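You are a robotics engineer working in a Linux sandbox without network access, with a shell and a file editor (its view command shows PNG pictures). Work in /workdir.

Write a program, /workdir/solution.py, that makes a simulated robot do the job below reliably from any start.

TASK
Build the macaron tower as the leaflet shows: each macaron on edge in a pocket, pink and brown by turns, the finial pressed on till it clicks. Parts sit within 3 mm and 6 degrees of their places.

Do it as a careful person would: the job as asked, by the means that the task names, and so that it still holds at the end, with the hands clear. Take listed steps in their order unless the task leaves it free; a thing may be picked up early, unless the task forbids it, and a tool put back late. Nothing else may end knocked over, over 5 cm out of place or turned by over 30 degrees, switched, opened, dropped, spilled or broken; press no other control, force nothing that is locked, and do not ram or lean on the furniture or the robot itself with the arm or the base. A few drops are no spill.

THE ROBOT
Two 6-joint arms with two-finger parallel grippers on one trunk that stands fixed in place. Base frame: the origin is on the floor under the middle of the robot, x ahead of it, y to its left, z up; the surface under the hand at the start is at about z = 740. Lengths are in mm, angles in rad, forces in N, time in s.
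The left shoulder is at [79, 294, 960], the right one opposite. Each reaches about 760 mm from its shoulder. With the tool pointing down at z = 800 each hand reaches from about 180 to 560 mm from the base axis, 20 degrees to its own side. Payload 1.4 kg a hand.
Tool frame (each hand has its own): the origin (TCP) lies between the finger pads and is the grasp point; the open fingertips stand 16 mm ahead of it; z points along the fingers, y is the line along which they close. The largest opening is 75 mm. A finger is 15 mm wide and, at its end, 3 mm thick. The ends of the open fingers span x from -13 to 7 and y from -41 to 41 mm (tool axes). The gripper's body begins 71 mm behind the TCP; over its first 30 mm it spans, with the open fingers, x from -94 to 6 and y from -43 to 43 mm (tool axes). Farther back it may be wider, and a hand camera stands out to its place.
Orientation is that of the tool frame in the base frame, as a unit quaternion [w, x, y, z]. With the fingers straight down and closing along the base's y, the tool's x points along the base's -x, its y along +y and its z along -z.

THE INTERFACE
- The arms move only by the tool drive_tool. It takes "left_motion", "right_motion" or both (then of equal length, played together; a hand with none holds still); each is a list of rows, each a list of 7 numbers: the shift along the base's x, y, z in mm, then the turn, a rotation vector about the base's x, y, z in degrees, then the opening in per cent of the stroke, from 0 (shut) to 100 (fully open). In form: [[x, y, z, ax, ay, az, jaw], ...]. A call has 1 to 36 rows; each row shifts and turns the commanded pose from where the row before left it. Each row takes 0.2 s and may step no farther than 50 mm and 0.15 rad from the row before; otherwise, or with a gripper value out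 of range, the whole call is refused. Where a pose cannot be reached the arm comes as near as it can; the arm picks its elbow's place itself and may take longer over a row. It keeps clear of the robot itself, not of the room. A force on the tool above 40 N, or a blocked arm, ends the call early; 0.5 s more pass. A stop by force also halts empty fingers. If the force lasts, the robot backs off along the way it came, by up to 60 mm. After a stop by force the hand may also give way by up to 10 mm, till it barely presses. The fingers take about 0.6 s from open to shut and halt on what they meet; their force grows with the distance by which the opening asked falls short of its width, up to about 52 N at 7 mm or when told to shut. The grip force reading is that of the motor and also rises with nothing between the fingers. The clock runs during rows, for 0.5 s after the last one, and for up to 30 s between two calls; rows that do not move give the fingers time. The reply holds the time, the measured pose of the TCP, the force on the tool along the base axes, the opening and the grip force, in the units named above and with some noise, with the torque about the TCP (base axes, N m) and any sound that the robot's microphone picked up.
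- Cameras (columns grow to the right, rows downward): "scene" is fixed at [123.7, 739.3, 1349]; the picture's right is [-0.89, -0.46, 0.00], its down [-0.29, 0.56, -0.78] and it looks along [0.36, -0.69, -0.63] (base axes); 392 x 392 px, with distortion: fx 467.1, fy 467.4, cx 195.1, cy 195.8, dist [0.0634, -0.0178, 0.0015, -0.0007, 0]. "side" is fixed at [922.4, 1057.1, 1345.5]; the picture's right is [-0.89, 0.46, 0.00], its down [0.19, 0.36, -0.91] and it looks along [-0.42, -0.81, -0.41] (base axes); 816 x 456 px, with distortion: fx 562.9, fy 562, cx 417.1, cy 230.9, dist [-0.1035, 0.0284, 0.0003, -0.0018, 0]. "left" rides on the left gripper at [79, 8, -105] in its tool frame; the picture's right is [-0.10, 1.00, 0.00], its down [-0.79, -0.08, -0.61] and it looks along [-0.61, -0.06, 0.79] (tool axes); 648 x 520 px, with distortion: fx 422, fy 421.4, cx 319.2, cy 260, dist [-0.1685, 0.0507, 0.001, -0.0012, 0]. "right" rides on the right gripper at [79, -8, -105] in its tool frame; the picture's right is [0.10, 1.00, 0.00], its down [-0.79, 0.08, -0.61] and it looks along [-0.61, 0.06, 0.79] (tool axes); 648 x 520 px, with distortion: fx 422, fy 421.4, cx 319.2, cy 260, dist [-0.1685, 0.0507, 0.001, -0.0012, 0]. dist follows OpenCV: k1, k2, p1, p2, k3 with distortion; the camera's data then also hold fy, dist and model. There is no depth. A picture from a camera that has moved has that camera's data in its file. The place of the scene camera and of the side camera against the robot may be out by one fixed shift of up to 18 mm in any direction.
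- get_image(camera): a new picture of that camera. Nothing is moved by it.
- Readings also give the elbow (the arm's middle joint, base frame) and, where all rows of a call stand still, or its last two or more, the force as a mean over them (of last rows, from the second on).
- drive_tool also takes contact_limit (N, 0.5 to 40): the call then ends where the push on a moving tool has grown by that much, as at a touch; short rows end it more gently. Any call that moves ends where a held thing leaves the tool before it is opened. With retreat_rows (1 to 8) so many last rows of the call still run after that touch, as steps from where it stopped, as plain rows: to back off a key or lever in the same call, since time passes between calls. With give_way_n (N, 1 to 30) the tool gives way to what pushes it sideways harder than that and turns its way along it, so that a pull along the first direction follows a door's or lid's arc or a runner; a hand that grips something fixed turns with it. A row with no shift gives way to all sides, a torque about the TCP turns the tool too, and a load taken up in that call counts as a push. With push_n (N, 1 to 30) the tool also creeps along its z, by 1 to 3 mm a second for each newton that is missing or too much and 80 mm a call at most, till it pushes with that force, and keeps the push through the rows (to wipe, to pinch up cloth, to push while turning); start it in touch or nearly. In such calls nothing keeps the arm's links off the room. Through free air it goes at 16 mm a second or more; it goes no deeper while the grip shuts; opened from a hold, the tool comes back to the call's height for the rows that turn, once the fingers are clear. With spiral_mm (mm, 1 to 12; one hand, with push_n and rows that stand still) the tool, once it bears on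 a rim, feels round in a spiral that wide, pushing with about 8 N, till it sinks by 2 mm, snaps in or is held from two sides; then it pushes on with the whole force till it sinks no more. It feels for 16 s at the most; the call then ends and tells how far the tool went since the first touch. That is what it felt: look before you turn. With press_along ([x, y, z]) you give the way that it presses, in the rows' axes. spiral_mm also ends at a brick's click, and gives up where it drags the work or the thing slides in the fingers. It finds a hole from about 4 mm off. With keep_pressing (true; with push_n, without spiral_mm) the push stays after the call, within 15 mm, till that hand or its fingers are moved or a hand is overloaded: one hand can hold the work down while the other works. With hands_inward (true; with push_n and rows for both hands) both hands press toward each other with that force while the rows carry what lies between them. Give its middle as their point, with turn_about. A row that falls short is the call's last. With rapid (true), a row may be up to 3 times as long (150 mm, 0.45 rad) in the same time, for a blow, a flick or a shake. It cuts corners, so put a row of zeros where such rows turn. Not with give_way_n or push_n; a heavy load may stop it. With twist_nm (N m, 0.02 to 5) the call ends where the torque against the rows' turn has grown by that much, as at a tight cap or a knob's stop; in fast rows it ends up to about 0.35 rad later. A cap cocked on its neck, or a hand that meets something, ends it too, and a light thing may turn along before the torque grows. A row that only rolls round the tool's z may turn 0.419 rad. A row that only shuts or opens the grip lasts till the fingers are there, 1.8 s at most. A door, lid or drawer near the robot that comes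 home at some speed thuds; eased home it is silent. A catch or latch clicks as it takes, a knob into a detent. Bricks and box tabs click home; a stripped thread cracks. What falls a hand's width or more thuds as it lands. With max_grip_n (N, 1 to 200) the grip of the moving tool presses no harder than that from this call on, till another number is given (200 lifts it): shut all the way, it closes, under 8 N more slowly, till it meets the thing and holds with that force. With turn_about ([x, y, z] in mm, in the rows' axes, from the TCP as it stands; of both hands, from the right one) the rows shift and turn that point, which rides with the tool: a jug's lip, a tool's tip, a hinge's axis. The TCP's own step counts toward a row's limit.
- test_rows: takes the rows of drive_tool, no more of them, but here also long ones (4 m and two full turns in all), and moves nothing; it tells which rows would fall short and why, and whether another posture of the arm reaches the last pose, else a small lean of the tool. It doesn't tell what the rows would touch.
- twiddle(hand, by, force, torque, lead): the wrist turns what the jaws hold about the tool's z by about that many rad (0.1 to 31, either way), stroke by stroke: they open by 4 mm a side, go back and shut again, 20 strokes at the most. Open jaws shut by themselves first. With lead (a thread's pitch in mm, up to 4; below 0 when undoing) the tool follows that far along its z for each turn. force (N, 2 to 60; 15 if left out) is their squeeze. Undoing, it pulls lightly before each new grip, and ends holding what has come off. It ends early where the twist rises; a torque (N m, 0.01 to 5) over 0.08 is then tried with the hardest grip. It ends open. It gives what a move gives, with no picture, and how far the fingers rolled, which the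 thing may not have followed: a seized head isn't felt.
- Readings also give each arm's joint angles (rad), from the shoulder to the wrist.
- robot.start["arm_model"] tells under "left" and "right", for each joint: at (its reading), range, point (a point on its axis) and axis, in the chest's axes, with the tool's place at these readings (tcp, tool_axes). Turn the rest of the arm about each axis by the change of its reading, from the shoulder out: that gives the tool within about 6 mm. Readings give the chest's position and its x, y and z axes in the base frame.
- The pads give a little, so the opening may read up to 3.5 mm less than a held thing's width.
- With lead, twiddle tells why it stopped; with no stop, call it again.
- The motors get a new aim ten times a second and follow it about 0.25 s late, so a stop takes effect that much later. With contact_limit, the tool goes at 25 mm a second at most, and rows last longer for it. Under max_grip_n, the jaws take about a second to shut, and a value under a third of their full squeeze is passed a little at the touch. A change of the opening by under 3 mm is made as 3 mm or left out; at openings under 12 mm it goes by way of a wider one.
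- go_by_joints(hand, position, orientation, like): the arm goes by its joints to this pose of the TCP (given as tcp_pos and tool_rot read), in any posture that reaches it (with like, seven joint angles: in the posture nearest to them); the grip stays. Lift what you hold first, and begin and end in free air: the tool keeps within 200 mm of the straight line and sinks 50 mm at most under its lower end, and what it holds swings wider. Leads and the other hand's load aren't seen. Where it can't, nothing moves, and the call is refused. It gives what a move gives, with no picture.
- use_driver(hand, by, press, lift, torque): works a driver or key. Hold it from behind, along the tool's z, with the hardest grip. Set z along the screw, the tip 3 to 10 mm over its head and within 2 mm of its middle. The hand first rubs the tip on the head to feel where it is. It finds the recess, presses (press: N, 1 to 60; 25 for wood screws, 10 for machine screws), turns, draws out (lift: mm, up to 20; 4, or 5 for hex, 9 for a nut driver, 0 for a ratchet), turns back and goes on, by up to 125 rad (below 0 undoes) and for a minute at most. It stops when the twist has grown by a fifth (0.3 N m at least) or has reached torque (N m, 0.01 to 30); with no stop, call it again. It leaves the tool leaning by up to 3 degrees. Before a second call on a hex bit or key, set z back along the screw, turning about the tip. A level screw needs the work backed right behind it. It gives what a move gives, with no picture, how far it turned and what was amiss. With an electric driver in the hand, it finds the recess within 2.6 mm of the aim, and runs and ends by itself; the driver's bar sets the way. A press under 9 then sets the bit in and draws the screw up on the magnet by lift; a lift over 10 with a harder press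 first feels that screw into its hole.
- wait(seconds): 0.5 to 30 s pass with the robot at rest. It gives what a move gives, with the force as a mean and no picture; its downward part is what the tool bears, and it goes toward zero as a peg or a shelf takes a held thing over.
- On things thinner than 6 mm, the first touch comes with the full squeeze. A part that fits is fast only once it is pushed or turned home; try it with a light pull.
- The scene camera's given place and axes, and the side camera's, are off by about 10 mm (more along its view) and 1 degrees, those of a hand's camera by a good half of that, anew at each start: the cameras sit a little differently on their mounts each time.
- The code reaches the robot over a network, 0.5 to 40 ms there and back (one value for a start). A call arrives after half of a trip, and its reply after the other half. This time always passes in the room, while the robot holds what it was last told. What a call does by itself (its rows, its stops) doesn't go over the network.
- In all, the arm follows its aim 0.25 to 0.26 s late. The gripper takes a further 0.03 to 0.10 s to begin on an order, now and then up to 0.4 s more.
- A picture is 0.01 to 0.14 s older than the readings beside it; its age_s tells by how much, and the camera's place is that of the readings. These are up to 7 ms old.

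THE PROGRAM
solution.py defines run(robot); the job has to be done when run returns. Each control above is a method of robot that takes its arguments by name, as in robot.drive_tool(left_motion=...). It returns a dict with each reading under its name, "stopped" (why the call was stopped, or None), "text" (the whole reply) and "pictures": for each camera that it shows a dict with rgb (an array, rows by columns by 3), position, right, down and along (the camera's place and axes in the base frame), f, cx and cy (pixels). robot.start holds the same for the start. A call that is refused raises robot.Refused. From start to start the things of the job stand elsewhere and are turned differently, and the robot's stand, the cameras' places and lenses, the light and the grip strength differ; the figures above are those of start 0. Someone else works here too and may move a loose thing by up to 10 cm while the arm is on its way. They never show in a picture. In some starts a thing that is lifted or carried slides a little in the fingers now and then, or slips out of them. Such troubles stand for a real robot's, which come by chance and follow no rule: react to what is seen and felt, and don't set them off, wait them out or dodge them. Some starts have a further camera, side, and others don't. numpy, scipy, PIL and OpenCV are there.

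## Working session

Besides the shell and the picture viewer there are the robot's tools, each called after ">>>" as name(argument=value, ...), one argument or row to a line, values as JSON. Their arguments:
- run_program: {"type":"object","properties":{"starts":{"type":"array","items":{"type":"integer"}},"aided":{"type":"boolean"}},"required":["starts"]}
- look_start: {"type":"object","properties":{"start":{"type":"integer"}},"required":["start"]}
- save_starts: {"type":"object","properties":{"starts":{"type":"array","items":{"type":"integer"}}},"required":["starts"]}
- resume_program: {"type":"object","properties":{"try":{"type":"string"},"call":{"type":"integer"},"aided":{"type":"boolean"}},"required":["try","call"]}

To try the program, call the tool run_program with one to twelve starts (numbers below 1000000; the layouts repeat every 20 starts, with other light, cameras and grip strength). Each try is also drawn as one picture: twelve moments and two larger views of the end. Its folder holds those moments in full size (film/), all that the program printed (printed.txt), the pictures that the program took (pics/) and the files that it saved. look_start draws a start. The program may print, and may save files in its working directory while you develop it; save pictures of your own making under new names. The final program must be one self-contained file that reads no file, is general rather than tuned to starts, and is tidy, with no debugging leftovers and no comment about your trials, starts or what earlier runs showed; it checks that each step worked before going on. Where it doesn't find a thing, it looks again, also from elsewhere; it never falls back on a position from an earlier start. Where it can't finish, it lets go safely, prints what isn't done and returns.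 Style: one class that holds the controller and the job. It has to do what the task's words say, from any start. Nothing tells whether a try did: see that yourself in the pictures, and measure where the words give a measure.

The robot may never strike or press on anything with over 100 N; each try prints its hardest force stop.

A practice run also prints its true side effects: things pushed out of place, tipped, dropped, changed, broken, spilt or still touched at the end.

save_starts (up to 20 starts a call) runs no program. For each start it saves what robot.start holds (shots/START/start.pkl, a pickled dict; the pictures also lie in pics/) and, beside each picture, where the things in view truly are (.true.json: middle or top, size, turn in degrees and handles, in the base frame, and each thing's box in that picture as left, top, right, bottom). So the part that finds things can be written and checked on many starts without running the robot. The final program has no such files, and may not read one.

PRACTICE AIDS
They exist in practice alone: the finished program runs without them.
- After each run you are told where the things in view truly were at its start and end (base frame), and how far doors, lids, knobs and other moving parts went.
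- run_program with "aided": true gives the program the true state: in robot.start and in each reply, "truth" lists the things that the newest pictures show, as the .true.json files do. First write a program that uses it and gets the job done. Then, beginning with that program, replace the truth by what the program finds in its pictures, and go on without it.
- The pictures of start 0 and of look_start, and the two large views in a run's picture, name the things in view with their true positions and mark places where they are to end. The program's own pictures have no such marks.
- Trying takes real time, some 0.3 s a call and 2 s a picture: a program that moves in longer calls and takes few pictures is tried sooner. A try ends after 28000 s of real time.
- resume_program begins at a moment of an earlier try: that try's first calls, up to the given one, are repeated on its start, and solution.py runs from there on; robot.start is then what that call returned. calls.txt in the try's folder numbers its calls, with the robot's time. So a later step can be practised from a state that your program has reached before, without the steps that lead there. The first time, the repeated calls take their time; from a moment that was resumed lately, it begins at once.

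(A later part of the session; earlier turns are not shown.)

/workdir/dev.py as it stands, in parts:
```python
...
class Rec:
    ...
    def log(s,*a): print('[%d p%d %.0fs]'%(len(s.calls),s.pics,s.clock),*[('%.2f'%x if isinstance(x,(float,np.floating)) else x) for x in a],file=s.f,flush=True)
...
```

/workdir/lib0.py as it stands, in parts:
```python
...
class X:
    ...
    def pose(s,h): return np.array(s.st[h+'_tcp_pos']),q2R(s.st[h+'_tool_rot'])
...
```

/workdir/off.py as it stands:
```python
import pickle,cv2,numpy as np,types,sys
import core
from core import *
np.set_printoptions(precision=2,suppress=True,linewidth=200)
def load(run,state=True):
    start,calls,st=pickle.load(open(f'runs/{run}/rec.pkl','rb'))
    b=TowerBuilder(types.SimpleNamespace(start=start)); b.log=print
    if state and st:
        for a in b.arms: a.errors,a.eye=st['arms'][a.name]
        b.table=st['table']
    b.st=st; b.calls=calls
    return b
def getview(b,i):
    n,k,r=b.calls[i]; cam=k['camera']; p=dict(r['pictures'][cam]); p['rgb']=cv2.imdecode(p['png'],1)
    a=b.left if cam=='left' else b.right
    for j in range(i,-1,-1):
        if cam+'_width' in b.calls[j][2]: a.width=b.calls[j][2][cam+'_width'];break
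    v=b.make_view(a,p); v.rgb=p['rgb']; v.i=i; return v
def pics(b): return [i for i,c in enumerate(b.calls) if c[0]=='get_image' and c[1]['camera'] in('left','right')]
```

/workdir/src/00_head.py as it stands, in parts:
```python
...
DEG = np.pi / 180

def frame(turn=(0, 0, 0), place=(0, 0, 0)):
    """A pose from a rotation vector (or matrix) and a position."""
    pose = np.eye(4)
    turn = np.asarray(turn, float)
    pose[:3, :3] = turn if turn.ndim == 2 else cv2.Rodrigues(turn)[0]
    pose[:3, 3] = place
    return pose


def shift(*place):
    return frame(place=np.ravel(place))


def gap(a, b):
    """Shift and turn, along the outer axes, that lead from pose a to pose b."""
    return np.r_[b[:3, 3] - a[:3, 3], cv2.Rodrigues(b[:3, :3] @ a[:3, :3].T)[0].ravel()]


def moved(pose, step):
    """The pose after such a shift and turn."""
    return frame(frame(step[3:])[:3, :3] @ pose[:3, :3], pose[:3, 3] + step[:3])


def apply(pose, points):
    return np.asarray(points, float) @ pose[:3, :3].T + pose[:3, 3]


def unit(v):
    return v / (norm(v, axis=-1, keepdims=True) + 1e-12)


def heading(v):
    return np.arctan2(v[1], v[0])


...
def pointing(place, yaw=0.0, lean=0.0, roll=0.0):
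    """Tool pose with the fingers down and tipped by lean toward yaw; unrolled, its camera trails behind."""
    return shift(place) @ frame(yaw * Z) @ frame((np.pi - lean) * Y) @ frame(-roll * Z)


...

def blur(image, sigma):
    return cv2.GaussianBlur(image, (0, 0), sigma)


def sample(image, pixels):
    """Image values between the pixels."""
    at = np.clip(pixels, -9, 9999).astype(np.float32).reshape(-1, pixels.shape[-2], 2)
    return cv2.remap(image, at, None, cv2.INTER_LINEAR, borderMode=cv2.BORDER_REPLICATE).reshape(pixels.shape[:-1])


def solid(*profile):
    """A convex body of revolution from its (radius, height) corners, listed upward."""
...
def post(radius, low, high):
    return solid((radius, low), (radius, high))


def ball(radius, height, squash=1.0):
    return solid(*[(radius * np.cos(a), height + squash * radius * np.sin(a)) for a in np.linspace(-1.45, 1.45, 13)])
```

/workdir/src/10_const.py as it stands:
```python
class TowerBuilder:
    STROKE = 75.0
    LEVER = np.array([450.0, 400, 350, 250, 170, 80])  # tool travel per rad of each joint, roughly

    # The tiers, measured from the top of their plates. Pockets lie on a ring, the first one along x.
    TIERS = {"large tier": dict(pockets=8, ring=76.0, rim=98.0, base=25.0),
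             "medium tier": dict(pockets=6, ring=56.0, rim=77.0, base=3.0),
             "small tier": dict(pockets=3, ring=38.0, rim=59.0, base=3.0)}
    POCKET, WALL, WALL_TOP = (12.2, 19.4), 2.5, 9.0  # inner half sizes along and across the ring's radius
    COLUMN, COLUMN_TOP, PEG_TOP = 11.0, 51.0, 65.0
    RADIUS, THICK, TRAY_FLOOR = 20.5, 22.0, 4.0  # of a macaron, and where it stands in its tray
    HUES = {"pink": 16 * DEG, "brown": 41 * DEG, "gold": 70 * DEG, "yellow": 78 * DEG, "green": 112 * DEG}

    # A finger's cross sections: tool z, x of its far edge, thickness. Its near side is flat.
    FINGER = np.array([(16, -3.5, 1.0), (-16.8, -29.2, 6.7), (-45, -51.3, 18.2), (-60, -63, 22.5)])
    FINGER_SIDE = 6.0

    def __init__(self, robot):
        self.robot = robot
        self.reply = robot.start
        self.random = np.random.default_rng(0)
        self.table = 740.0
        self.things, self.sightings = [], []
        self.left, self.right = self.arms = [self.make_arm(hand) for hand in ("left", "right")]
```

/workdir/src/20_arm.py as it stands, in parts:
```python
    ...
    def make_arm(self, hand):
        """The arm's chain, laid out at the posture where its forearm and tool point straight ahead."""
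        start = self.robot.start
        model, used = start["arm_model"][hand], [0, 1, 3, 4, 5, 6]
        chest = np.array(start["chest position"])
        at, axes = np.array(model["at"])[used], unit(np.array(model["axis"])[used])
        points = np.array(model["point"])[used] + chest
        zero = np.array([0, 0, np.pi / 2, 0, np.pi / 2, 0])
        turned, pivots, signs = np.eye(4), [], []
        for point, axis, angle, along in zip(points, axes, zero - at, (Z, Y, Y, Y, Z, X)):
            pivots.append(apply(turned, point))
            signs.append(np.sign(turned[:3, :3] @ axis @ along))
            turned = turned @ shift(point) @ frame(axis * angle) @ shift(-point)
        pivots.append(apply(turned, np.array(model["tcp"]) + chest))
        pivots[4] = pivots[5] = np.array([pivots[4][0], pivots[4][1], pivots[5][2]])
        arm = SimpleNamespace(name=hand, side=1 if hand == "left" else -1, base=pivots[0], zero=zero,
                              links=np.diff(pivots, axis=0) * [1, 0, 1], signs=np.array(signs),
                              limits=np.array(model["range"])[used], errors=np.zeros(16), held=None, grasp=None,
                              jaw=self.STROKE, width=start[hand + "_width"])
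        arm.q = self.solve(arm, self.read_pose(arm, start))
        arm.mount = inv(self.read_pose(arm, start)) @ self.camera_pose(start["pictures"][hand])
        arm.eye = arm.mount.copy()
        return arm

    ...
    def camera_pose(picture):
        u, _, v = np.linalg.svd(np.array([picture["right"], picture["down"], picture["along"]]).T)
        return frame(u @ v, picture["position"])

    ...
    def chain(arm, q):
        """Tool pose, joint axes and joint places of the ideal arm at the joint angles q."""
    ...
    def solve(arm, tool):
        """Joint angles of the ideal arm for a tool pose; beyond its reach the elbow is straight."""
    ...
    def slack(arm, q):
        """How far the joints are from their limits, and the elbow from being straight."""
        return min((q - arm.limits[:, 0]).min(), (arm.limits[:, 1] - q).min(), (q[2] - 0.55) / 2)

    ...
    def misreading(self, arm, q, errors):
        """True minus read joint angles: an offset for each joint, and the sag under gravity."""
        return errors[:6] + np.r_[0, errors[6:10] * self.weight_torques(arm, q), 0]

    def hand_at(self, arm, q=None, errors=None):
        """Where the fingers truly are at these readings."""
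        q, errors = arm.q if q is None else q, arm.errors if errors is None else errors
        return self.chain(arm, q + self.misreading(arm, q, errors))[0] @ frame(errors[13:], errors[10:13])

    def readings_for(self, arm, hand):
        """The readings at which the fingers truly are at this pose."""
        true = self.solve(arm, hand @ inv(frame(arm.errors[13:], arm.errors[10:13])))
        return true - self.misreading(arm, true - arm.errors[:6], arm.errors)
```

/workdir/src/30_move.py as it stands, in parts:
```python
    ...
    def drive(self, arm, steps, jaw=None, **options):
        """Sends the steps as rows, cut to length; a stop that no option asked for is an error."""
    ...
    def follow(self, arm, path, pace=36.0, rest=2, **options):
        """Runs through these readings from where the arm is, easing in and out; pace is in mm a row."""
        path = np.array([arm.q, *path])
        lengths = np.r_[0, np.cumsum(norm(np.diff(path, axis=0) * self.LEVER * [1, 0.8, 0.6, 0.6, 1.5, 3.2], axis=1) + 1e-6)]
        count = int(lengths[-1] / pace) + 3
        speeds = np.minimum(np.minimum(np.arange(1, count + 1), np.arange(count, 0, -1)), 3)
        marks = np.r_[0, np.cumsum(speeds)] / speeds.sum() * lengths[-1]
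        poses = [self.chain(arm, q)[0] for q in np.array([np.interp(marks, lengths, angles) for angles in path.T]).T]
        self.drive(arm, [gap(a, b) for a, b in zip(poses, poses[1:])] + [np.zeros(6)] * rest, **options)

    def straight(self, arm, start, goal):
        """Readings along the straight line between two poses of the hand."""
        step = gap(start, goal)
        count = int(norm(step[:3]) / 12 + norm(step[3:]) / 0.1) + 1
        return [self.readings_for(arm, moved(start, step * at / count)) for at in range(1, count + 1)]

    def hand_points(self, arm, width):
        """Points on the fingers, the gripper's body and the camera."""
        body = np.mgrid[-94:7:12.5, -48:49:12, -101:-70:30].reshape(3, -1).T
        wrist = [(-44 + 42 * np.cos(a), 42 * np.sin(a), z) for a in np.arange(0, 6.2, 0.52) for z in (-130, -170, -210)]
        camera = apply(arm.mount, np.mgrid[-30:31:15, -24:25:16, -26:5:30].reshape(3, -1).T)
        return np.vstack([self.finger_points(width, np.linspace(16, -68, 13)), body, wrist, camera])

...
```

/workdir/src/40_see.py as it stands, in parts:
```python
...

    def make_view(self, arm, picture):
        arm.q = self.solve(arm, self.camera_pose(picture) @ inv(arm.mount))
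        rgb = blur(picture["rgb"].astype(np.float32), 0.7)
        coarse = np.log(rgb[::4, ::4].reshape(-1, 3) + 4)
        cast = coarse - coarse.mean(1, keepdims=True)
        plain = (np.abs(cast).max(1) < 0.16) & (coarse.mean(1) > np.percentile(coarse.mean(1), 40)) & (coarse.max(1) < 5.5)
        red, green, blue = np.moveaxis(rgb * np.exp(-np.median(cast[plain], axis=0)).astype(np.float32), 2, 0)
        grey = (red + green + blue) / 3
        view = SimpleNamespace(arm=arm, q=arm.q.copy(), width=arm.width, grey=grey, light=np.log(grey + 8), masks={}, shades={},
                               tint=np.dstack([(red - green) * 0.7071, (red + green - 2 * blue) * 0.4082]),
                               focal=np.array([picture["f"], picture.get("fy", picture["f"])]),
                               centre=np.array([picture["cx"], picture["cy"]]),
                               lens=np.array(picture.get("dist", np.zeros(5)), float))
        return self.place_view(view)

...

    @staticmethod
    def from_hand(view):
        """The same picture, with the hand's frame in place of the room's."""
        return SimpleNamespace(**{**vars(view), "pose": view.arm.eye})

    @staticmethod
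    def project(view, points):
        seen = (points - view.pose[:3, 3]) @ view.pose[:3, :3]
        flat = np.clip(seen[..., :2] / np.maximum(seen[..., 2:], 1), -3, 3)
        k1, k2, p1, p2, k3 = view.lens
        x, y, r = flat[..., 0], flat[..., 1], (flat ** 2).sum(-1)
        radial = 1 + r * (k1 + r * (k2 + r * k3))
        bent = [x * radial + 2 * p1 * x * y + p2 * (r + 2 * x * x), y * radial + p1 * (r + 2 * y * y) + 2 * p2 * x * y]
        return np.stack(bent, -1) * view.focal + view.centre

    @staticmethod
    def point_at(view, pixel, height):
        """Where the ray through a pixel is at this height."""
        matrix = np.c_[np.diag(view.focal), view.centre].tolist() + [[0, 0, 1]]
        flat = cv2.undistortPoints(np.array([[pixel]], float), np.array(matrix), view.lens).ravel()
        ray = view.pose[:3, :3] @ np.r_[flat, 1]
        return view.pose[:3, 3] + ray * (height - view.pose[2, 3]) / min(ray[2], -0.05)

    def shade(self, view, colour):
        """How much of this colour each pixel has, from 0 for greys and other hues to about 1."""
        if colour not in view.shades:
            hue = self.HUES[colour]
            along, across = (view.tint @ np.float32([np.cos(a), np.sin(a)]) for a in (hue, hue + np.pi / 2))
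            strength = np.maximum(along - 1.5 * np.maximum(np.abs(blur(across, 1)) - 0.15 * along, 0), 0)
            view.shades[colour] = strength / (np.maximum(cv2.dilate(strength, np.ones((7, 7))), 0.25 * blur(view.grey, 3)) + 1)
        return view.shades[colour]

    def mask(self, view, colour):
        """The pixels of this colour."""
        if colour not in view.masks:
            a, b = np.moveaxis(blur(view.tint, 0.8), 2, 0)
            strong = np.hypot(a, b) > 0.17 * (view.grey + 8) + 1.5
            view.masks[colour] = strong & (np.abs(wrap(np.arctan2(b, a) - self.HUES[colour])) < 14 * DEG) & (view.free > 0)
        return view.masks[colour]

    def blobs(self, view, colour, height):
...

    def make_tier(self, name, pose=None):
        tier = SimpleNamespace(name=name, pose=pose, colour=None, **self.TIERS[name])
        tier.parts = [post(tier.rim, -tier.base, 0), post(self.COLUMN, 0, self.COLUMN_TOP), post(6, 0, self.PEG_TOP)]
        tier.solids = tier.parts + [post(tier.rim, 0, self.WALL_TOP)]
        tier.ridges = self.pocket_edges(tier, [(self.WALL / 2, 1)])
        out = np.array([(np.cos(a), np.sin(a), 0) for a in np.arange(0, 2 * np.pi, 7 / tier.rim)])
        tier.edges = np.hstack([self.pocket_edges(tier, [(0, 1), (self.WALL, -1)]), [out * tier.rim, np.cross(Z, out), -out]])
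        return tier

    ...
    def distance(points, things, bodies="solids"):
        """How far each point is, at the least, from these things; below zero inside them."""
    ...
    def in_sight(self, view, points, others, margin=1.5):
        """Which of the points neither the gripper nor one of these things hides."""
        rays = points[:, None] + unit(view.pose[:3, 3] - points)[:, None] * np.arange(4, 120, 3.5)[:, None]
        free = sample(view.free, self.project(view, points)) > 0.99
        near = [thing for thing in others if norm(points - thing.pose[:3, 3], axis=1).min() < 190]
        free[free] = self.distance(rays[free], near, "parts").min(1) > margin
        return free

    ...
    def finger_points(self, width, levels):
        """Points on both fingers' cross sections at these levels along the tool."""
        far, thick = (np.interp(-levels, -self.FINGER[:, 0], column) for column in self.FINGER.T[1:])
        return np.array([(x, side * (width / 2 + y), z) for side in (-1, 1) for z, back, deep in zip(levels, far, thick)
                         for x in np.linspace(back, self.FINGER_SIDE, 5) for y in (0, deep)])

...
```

View /workdir/v/a.png

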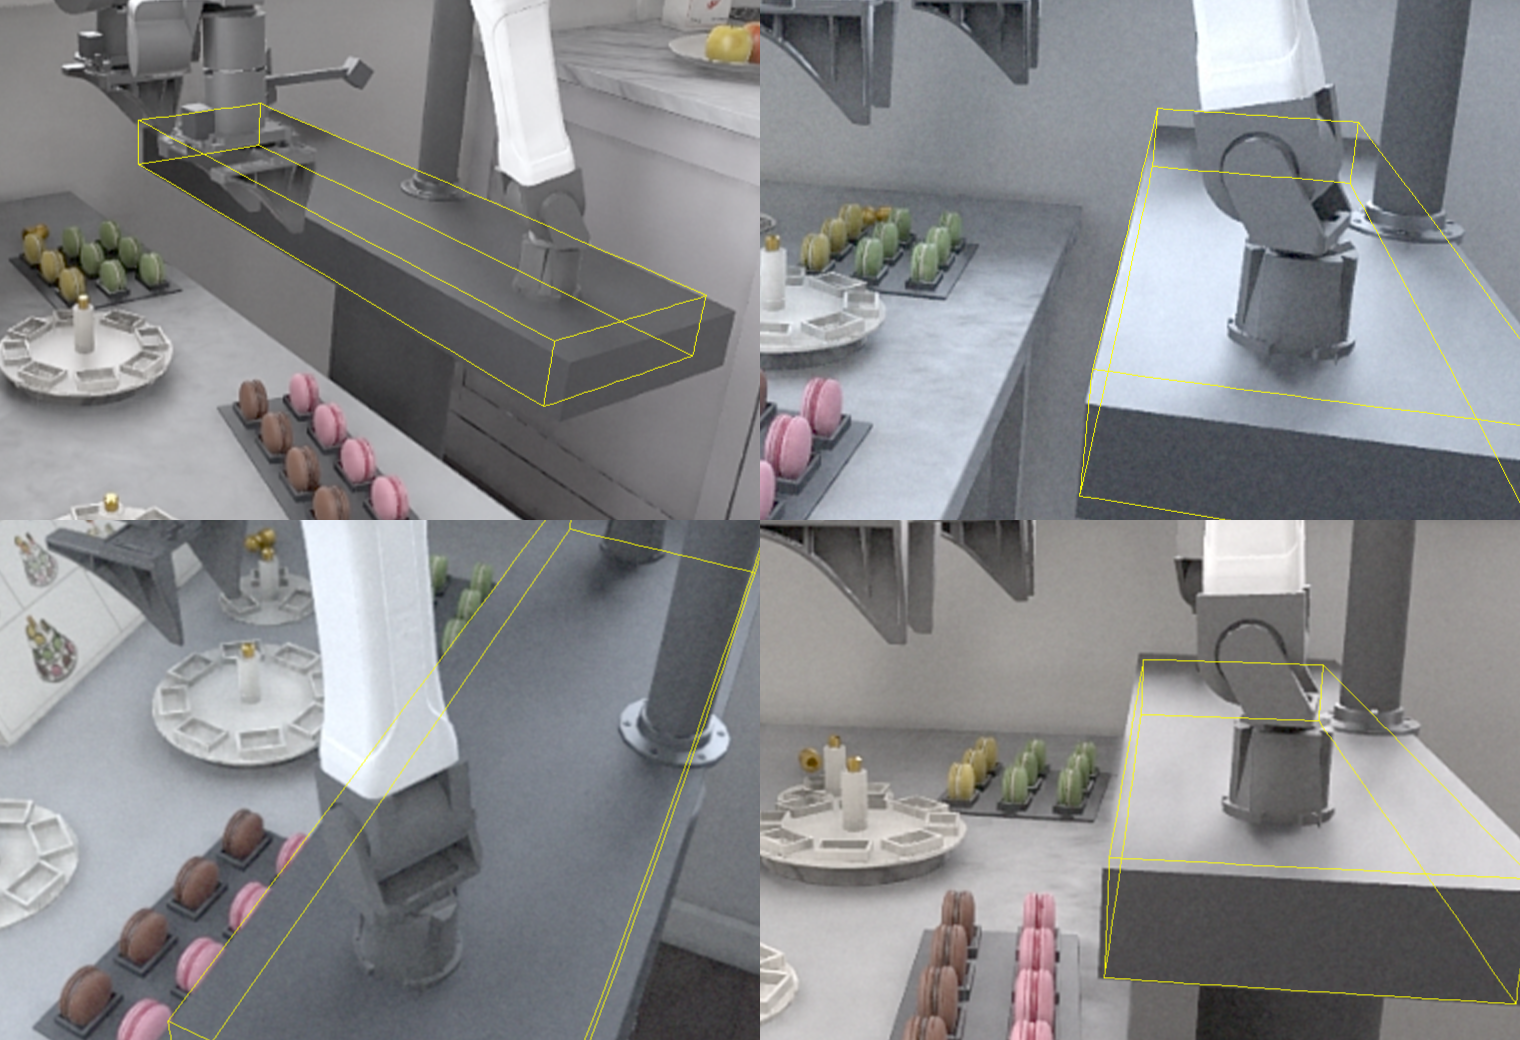

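```bash
cd /workdir
python3 - <<'EOF'
import re
def sub(f,a,b,cnt=1):
    s=open(f).read(); assert a in s,(f,a); open(f,'w').write(s.replace(a,b) if cnt==0 else s.replace(a,b,cnt))
def cut(f,a,b,new):
    s=open(f).read(); i=s.index(a); j=s.index(b,i) if b else len(s); open(f,'w').write(s[:i]+new+s[j:])
# head
sub('src/00_head.py','''def blur(image''','''def levelled(pose):
    """The same body, spun about its axis so that its y axis is level."""
    return pose @ frame(np.arctan2(-pose[2, 1], -pose[2, 0]) * Z)


def aligned(pose, goal):
    """The body at the goal's place and along the goal's axis, either way round, turned as little as can be."""
    axis = goal[:3, 2] * np.sign(goal[:3, 2] @ pose[:3, 2])
    normal = np.cross(pose[:3, 2], axis)
    return moved(pose, np.r_[goal[:3, 3] - pose[:3, 3], unit(normal) * np.arctan2(norm(normal), pose[:3, 2] @ axis)])


def blur(image''')
sub('src/00_head.py','''    return solid(*[(radius * np.cos(a), height + squash * radius * np.sin(a)) for a in np.linspace(-1.45, 1.45, 13)])
''','''    return solid(*[(radius * np.cos(a), height + radius * np.sin(a)) for a in np.linspace(-1.45, 1.45, 13)])


def fixture(name, place, *bodies):
    """Something that is only in the way."""
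    return SimpleNamespace(name=name, colour=None, pose=shift(place), parts=bodies, solids=bodies)


def barrier(name, edge, toward, *profiles):
    """A straight obstacle, as the side of a huge round one; each profile lists (overhang, height) corners."""
    huge = 1e6
    return fixture(name, edge - huge * toward, *[solid(*[(huge + out, z) for out, z in corners]) for corners in profiles])
''')
sub('src/00_head.py','def ball(radius, height, squash=1.0):','def ball(radius, height):')
open('src/10_const.py','w').write('''class TowerBuilder:
    STROKE = 75.0
    LEVER = np.array([450.0, 320, 210, 150, 255, 256])  # how much a rad of each joint counts as travel

    # The tiers, measured from the top of their plates. Pockets lie on a ring, the first one along x.
    TIERS = {"large tier": dict(pockets=8, ring=76.0, rim=98.0, base=25.0),
             "medium tier": dict(pockets=6, ring=56.0, rim=77.0, base=3.0),
             "small tier": dict(pockets=3, ring=38.0, rim=59.0, base=3.0)}
    POCKET, WALL, WALL_TOP = (12.2, 19.4), 2.5, 9.0  # inner half sizes along and across the ring's radius
    COLUMN, COLUMN_TOP, PEG_TOP = 11.0, 51.0, 65.0
    RADIUS, THICK, TRAY_FLOOR = 20.5, 22.0, 4.0  # of a macaron, and where it stands in its tray
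    KNOB, FINIAL = 12.0, 39.0  # the radius and the length of the finial
    COUNTS = {"pink": 4, "brown": 4, "green": 6, "yellow": 3, "gold": 1}
    HUES = {"pink": 16 * DEG, "brown": 41 * DEG, "gold": 70 * DEG, "yellow": 78 * DEG, "green": 112 * DEG}

    # A finger's cross sections: tool z, x of its far edge, thickness. Its near side is flat.
    FINGER = np.array([(16, -3.5, 1.0), (-16.8, -29.2, 6.7), (-45, -51.3, 18.2), (-60, -80, 22.5)])
    FINGER_SIDE = 6.0

    def __init__(self, robot):
        self.robot = robot
        self.reply = robot.start
        self.random = np.random.default_rng(0)
        self.table = 740.0
        self.left, self.right = self.arms = [self.make_arm(hand) for hand in ("left", "right")]
        self.tiers = [self.make_tier(name) for name in self.TIERS]
        self.parts, self.tower, self.trays, self.sightings = [], [], [], []
        chest = robot.start["chest position"][2]
        self.trunk = [barrier("crossbar", 160 * X, X, [(0, chest - 157), (0, chest - 87)])]
        self.trunk += [fixture("shoulder", arm.base, post(48, -46, 90)) for arm in self.arms]
        self.room = []

    @property
    def things(self):
        """All that is known to stand around."""
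        known = self.tiers + self.parts + self.trays + self.trunk + self.room
        return [thing for thing in known if thing.pose is not None and all(thing is not arm.held for arm in self.arms)]

''')
sub('src/20_arm.py','''        arm.eye = arm.mount.copy()
''','''        arm.eye, arm.optics = arm.mount.copy(), self.optics(start["pictures"][hand])
''')
sub('src/30_move.py','self.LEVER * [1, 0.8, 0.6, 0.6, 1.5, 3.2]','self.LEVER')
cut('src/30_move.py','    def hand_points(',None,'''    def approach(self, arm, goal, heights, **options):
        """Brings the hand to these heights above the goal; each call also mends part of the error left so far."""
        last = self.hand_at(arm)[2, 3] - goal[2, 3]
        for height in heights:
            was, aim = (self.chain(arm, self.readings_for(arm, shift(up * Z) @ goal))[0] for up in (last, height))
            error = gap(self.chain(arm, arm.q)[0], was)
            gains = np.interp(norm(error[:3]), (1, 3), (0.6, 0.95)), np.interp(norm(error[3:]), (0.01, 0.03), (0.3, 0.9))
            step = gap(was, aim) + error * np.repeat(gains, 3)
            count = 2 + int(norm(step[:3]) / 9 + norm(step[3:]) / 0.06)
            self.drive(arm, [step / count] * count + [np.zeros(6)] * (count > 2), **options)
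            last = height

    def hand_points(self, arm, width):
        """Points on the fingers, the gripper's body and the camera with its stalk."""
        body = np.mgrid[-94:7:12.5, -48:49:12, -92:-66:25].reshape(3, -1).T
        motor = [(-44 + 32 * np.cos(a), 32 * np.sin(a), z) for a in np.arange(0, 6.2, 0.52) for z in (-130, -170, -210)]
        camera = apply(arm.mount, np.mgrid[-13:14:13, -13:14:13, -38:-11:13].reshape(3, -1).T)
        stalk = np.linspace((-10, 0, -119), (80, 0, -119), 8)
        return np.vstack([self.finger_points(width, np.linspace(16, -66, 16)), body, motor, camera, stalk])

    def clearance(self, arm, postures, points, ignore=()):
        """How near these points of the hand, and the wrist, come to the table and the things in each posture."""
        clouds, around = [], 38 * np.vstack([np.eye(3), -np.eye(3)])
        for q in postures:
            _, axes, places = self.chain(arm, q + self.misreading(arm, q, arm.errors))
            clouds.append(np.vstack([apply(self.hand_at(arm, q), points), places[4] - 70 * axes[4] + around, places[3] + around]))
        clouds, other = np.array(clouds), self.other(arm)
        nearest = clouds[..., 2] - self.table
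        resting = fixture("other hand", self.hand_at(other)[:3] @ (-20, 0, 0, 1), post(20, -16, 0), post(85, 20, 300))
        for thing in self.things + [resting]:
            if all(thing is not skipped for skipped in ignore):
                near = norm(clouds - thing.pose[:3, 3], axis=-1) < max(body.size for body in thing.solids) + 30
                if near.any():
                    nearest[near] = np.minimum(nearest[near], self.distance(clouds[near], [thing]))
        return nearest.min(1)

    def travel(self, arm, goal, rise=0.0, **options):
        """Goes straight up by rise and then to a pose, lifting the arm at its shoulder to clear all things."""
        hand, end = self.hand_at(arm), self.readings_for(arm, goal)
        lead = self.straight(arm, hand, shift(rise * Z) @ hand) if rise else []
        lead = list(itertools.takewhile(lambda q: self.slack(arm, q) > 0, lead))
        begin, points = lead[-1] if lead else arm.q, self.hand_points(arm, max(arm.width, options.get("jaw", 0)))
        if arm.held:
            points = np.vstack([points] + [apply(arm.grasp, body.skin[::3]) for body in arm.held.solids])
        at = np.linspace(0, 1, 25)[:, None]
        across, arch = np.clip(1.4 * at - 0.2, 0, 1), np.minimum(1, 4 * np.minimum(at, 1 - at))
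        for lift, draw in sorted(itertools.product(np.arange(0, 0.75, 0.06), (0, 0.2, 0.4)), key=sum):
            path = begin + (end - begin) * (across if lift else at) + arch * [0, -lift - draw, draw, 0.6 * lift, 0, 0]
            path[1:-1] = np.clip(path[1:-1], arm.limits[:, 0] + 0.03, arm.limits[:, 1] - 0.03)
            room = self.clearance(arm, path, points)
            wanted = np.minimum(20, np.minimum(room[0] + 60 * at, room[-1] + 60 * (1 - at)).ravel() - 2)
            if (room >= wanted).all():
                return self.follow(arm, [*lead, *path[1:]], **options)
        raise RuntimeError(f"the {arm.name} arm has no free way")

    def azimuth(self, arm, point):
        return heading(point - arm.base)

    def above(self, arm, yaw, reach, height, lean=0.0, roll=0.0):
        """A pose of the hand over the table, told from its own shoulder; yaw and roll count outward."""
        place = np.r_[arm.base[:2] + reach * np.array([np.cos(yaw), np.sin(yaw * arm.side)]), self.table + height]
        return pointing(place, yaw * arm.side, lean, roll * arm.side)

    def park(self, arm):
        """Folds the arm away, as far out to its own side as the room allows."""
        points = self.hand_points(arm, arm.width)
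        for yaw in (0.9, 0.7, 0.5, 0.3, 0.1, -0.1) if self.room else (0.0,):
            hand = self.above(arm, yaw, 165, 240)
            if self.clearance(arm, [self.readings_for(arm, hand)], points)[0] > 30:
                break
        if norm(gap(self.hand_at(arm), hand)[:3]) > 30:
            self.travel(arm, hand, rest=0)

    def other(self, arm):
        return self.left if arm is self.right else self.right

''')
cut('src/40_see.py','    def make_view(','    @staticmethod\n    def project','''    @staticmethod
    def optics(picture):
        return dict(focal=np.array([picture["f"], picture.get("fy", picture["f"])]), shape=picture["rgb"].shape[:2],
                    centre=np.array([picture["cx"], picture["cy"]]), lens=np.array(picture.get("dist", np.zeros(5)), float))

    def make_view(self, arm, picture):
        arm.q = self.solve(arm, self.camera_pose(picture) @ inv(arm.mount))
        rgb = blur(picture["rgb"].astype(np.float32), 0.7)
        coarse = np.log(rgb[::4, ::4].reshape(-1, 3) + 4)
        cast = coarse - coarse.mean(1, keepdims=True)
        plain = (np.abs(cast).max(1) < 0.16) & (coarse.mean(1) > np.percentile(coarse.mean(1), 40)) & (coarse.max(1) < 5.5)
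        red, green, blue = np.moveaxis(rgb * np.exp(-np.median(cast[plain], axis=0)).astype(np.float32), 2, 0)
        grey = (red + green + blue) / 3
        return SimpleNamespace(**vars(self.foresee(arm, self.hand_at(arm), arm.width)), q=arm.q.copy(), masks={}, shades={},
                               grey=grey, light=np.log(grey + 8),
                               tint=np.dstack([(red - green) * 0.7071, (red + green - 2 * blue) * 0.4082]))

    def foresee(self, arm, hand, width):
        """Where the camera is at this pose of the hand, and which of its pixels the gripper leaves free."""
        view = SimpleNamespace(arm=arm, width=width, pose=arm.eye, **arm.optics)
        hidden = np.zeros(view.shape, np.uint8)
        hidden[int(0.8 * len(hidden)):] = 1
        for finger in np.split(self.project(view, self.finger_points(width, np.linspace(16, -46, 14))), 2):
            pixels = finger.reshape(14, -1, 2).round().astype(np.int32)
            for slab in zip(pixels, pixels[1:]):
                cv2.fillConvexPoly(hidden, cv2.convexHull(np.vstack(slab)), 1)
        view.free = (1 - cv2.dilate(hidden, np.ones((9, 9), np.uint8))).astype(np.float32)
        view.free[:4] = view.free[:, :4] = view.free[:, -4:] = 0
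        view.pose = hand @ arm.eye
        return view

    def renew(self, view):
        """The same picture, placed by the latest calibration."""
        vars(view).update(vars(self.foresee(view.arm, self.hand_at(view.arm, view.q), view.width)), masks={})
        return view

    @staticmethod
    def from_hand(view):
        """The same picture, with the hand's frame in place of the room's."""
        return SimpleNamespace(**{**vars(view), "pose": view.arm.eye})

''')
sub('src/40_see.py','''        near = [thing for thing in others if norm(points - thing.pose[:3, 3], axis=1).min() < 190]
''','''        near = [thing for thing in others if self.distance(points[::4], [thing], "parts").min() < 120]
''')
sub('src/40_see.py','np.arange(4, 120, 3.5)','np.arange(4, 124, 3.5)')
sub('src/40_see.py','''    def make_tier(self, name, pose=None):
        tier = SimpleNamespace(name=name, pose=pose, colour=None, **self.TIERS[name])
''','''    def make_part(self, colour, pose=None):
        """A macaron of this colour or, if it is gold, the finial with its ball at the upper end."""
        if colour == "gold":
            end = self.FINIAL / 2
            return SimpleNamespace(name="finial", colour=colour, pose=pose, solids=[post(self.KNOB, -end, end)],
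                                   parts=[post(self.KNOB, -end, self.KNOB - end), ball(self.KNOB, end - self.KNOB)])
        dome = [(self.RADIUS * np.cos(a) ** 0.73, 5.07 + 6.43 * np.sin(a) ** 0.73) for a in np.linspace(0, 1.45, 8)]
        return SimpleNamespace(name=colour + " macaron", colour=colour, pose=pose, home=None,
                               solids=[post(self.RADIUS, -self.THICK / 2, self.THICK / 2)],
                               parts=[solid(*[(r, -z) for r, z in reversed(dome)], *dome)])

    def make_tier(self, name):
        tier = SimpleNamespace(name=name, pose=None, colour=None, **self.TIERS[name])
''')
EOF
grep -n "SimpleNamespace(" src/*.py | wc -l
```

```text
14
```

```bash
cd /workdir && cat > ed.py <<'EOF'
def sub(f,a,b,cnt=1):
    s=open(f).read(); assert a in s,(f,a); open(f,'w').write(s.replace(a,b) if cnt==0 else s.replace(a,b,cnt))
def cut(f,a,b,new):
    s=open(f).read(); i=s.index(a); j=s.index(b,i) if b else len(s); open(f,'w').write(s[:i]+new+s[j:])
EOF
python3 - <<'EOF'
from ed import *
sub('src/00_head.py','''def frame(turn''','''def record(**fields):
    """A bundle of fields that equals only itself."""
    return SimpleNamespace(identity=object(), **fields)


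def frame(turn''')
for f in ('00_head','20_arm','40_see','45_outline','60_calib'):
    s=open(f'src/{f}.py').read()
    s=s.replace('return SimpleNamespace(identity','return SN(identity').replace('SimpleNamespace(**{**vars(view)','SN(**{**vars(view)').replace('SimpleNamespace(**vars(self.foresee','SN(**vars(self.foresee').replace('SimpleNamespace(','record(').replace('SN(','SimpleNamespace(')
    open(f'src/{f}.py','w').write(s)
sub('src/10_const.py','all(thing is not arm.held for arm in self.arms)]','thing not in (self.left.held, self.right.held)]')
sub('src/30_move.py','if all(thing is not skipped for skipped in ignore):','if thing not in ignore:')
EOF
./mk.sh dev.py e5.py; cat > t9.py <<'EOF'
from off import *
b=load('010_start5',False)
S=[(-0.1,180,240,-0.05,0),(-0.15,270,240,0,1.3),(-0.12,400,240,0.1,0.8),(-0.2,370,240,0.15,0),(-0.7,350,240,0.1,0),(-0.75,220,230,-0.15,0)]
G=np.mgrid[150:800:5,-700:700:5].reshape(2,-1).T.astype(float); P=np.c_[G,np.full(len(G),765)]
out=[]
for a in b.arms:
    n=np.zeros(len(P));best=np.full(len(P),999.)
    for s in S:
        h=b.above(a,*s);q=b.readings_for(a,h);v=b.foresee(a,h,75)
        pts=apply(h,b.hand_points(a,75))
        print(s,round(b.slack(a,q),2),q,pts[:,1].max().round(),pts[:,1].min().round())
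        ok=b.in_sight(v,P,b.trunk)
        for d in 24*np.array([X,-X,Y,-Y]): ok&=sample(v.free,b.project(v,(P+d).reshape(130,-1,3))).ravel()>.99
        ok&=norm(P-v.pose[:3,3],axis=1)<620
        n+=ok
    out.append(n.reshape(130,-1))
im=np.dstack([out[0]*70,out[1]*70,(out[0]+out[1]>0)*90]).clip(0,255).astype(np.uint8)[::-1,::-1]
im=cv2.resize(np.ascontiguousarray(im),None,fx=4,fy=4,interpolation=0)
for y in range(-600,700,100): cv2.line(im,(int((695-y)*.8),0),(int((695-y)*.8),520),(255,255,255),1)
for x in range(200,800,100): cv2.line(im,(0,int((795-x)*.8)),(1120,int((795-x)*.8)),(255,255,255),1)
cv2.imwrite('v/a.png',im)
EOF
sed -i 's/ok=b.in_sight(v,P,b.trunk)/ok=np.concatenate([b.in_sight(v,p,b.trunk) for p in np.split(P,130)])/' t9.py; python3 t9.py | head -6
```

```text
(-0.1, 180, 240, -0.05, 0) 0.17 [ 0.1  -0.14  1.96  1.37  1.57  0.  ] 342.0 214.0
(-0.15, 270, 240, 0, 1.3) 0.22 [0.   0.05 1.78 1.32 1.57 1.15] 365.0 156.0
(-0.12, 400, 240, 0.1, 0.8) 0.16 [0.04 0.55 1.11 1.38 1.56 0.72] 350.0 181.0
(-0.2, 370, 240, 0.15, 0) 0.27 [0.2  0.41 1.31 1.27 1.57 0.  ] 288.0 154.0
(-0.7, 350, 240, 0.1, 0) 0.23 [ 0.7   0.38  1.36  1.3   1.57 -0.  ] 173.0 -19.0
(-0.75, 220, 230, -0.15, 0) 0.14 [ 0.75  0.11  1.79  1.4   1.57 -0.  ] 230.0 42.0
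```

View /workdir/v/a.png

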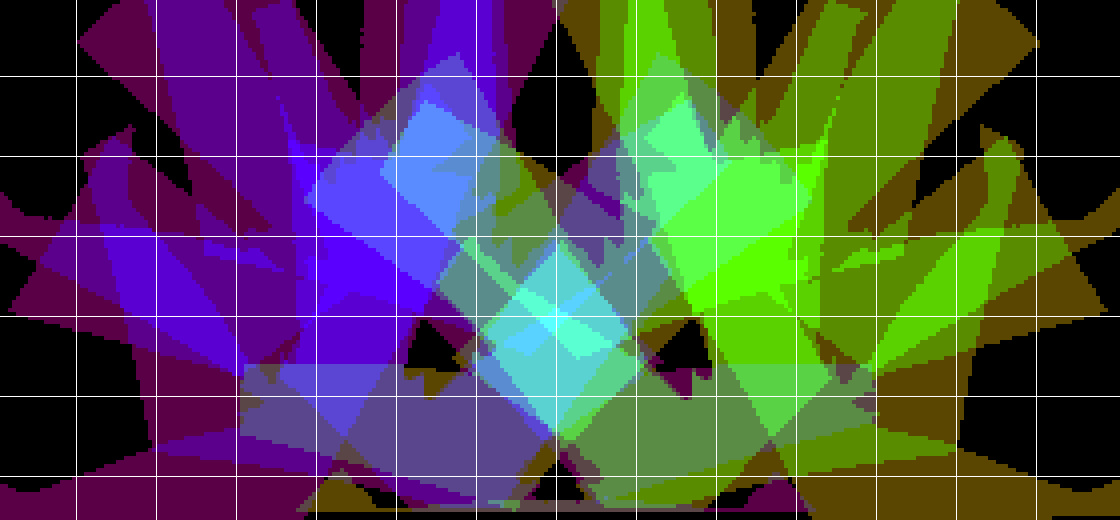

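```bash
cd /workdir && sed -i 's/v=b.foresee(a,h,75)/v=b.foresee(a,h,0)/; s/^S=.*/S=[(-0.1,175,240,-0.05,0),(-0.15,270,240,0,1.3),(-0.1,380,240,0.1,0.55),(-0.45,360,240,0.12,0),(-0.75,220,230,-0.12,0)]/; s/<620/<520/' t9.py; python3 t9.py | head -5
```

```text
(-0.1, 175, 240, -0.05, 0) 0.17 [ 0.1  -0.16  1.98  1.37  1.57  0.  ] 343.0 215.0
(-0.15, 270, 240, 0, 1.3) 0.22 [0.   0.05 1.78 1.32 1.57 1.15] 365.0 156.0
(-0.1, 380, 240, 0.1, 0.55) 0.19 [0.04 0.49 1.21 1.35 1.57 0.49] 352.0 206.0
(-0.45, 360, 240, 0.12, 0) 0.24 [0.45 0.4  1.32 1.29 1.57 0.  ] 220.0 58.0
(-0.75, 220, 230, -0.12, 0) 0.16 [ 0.75  0.08  1.81  1.37  1.57 -0.  ] 233.0 44.0
```

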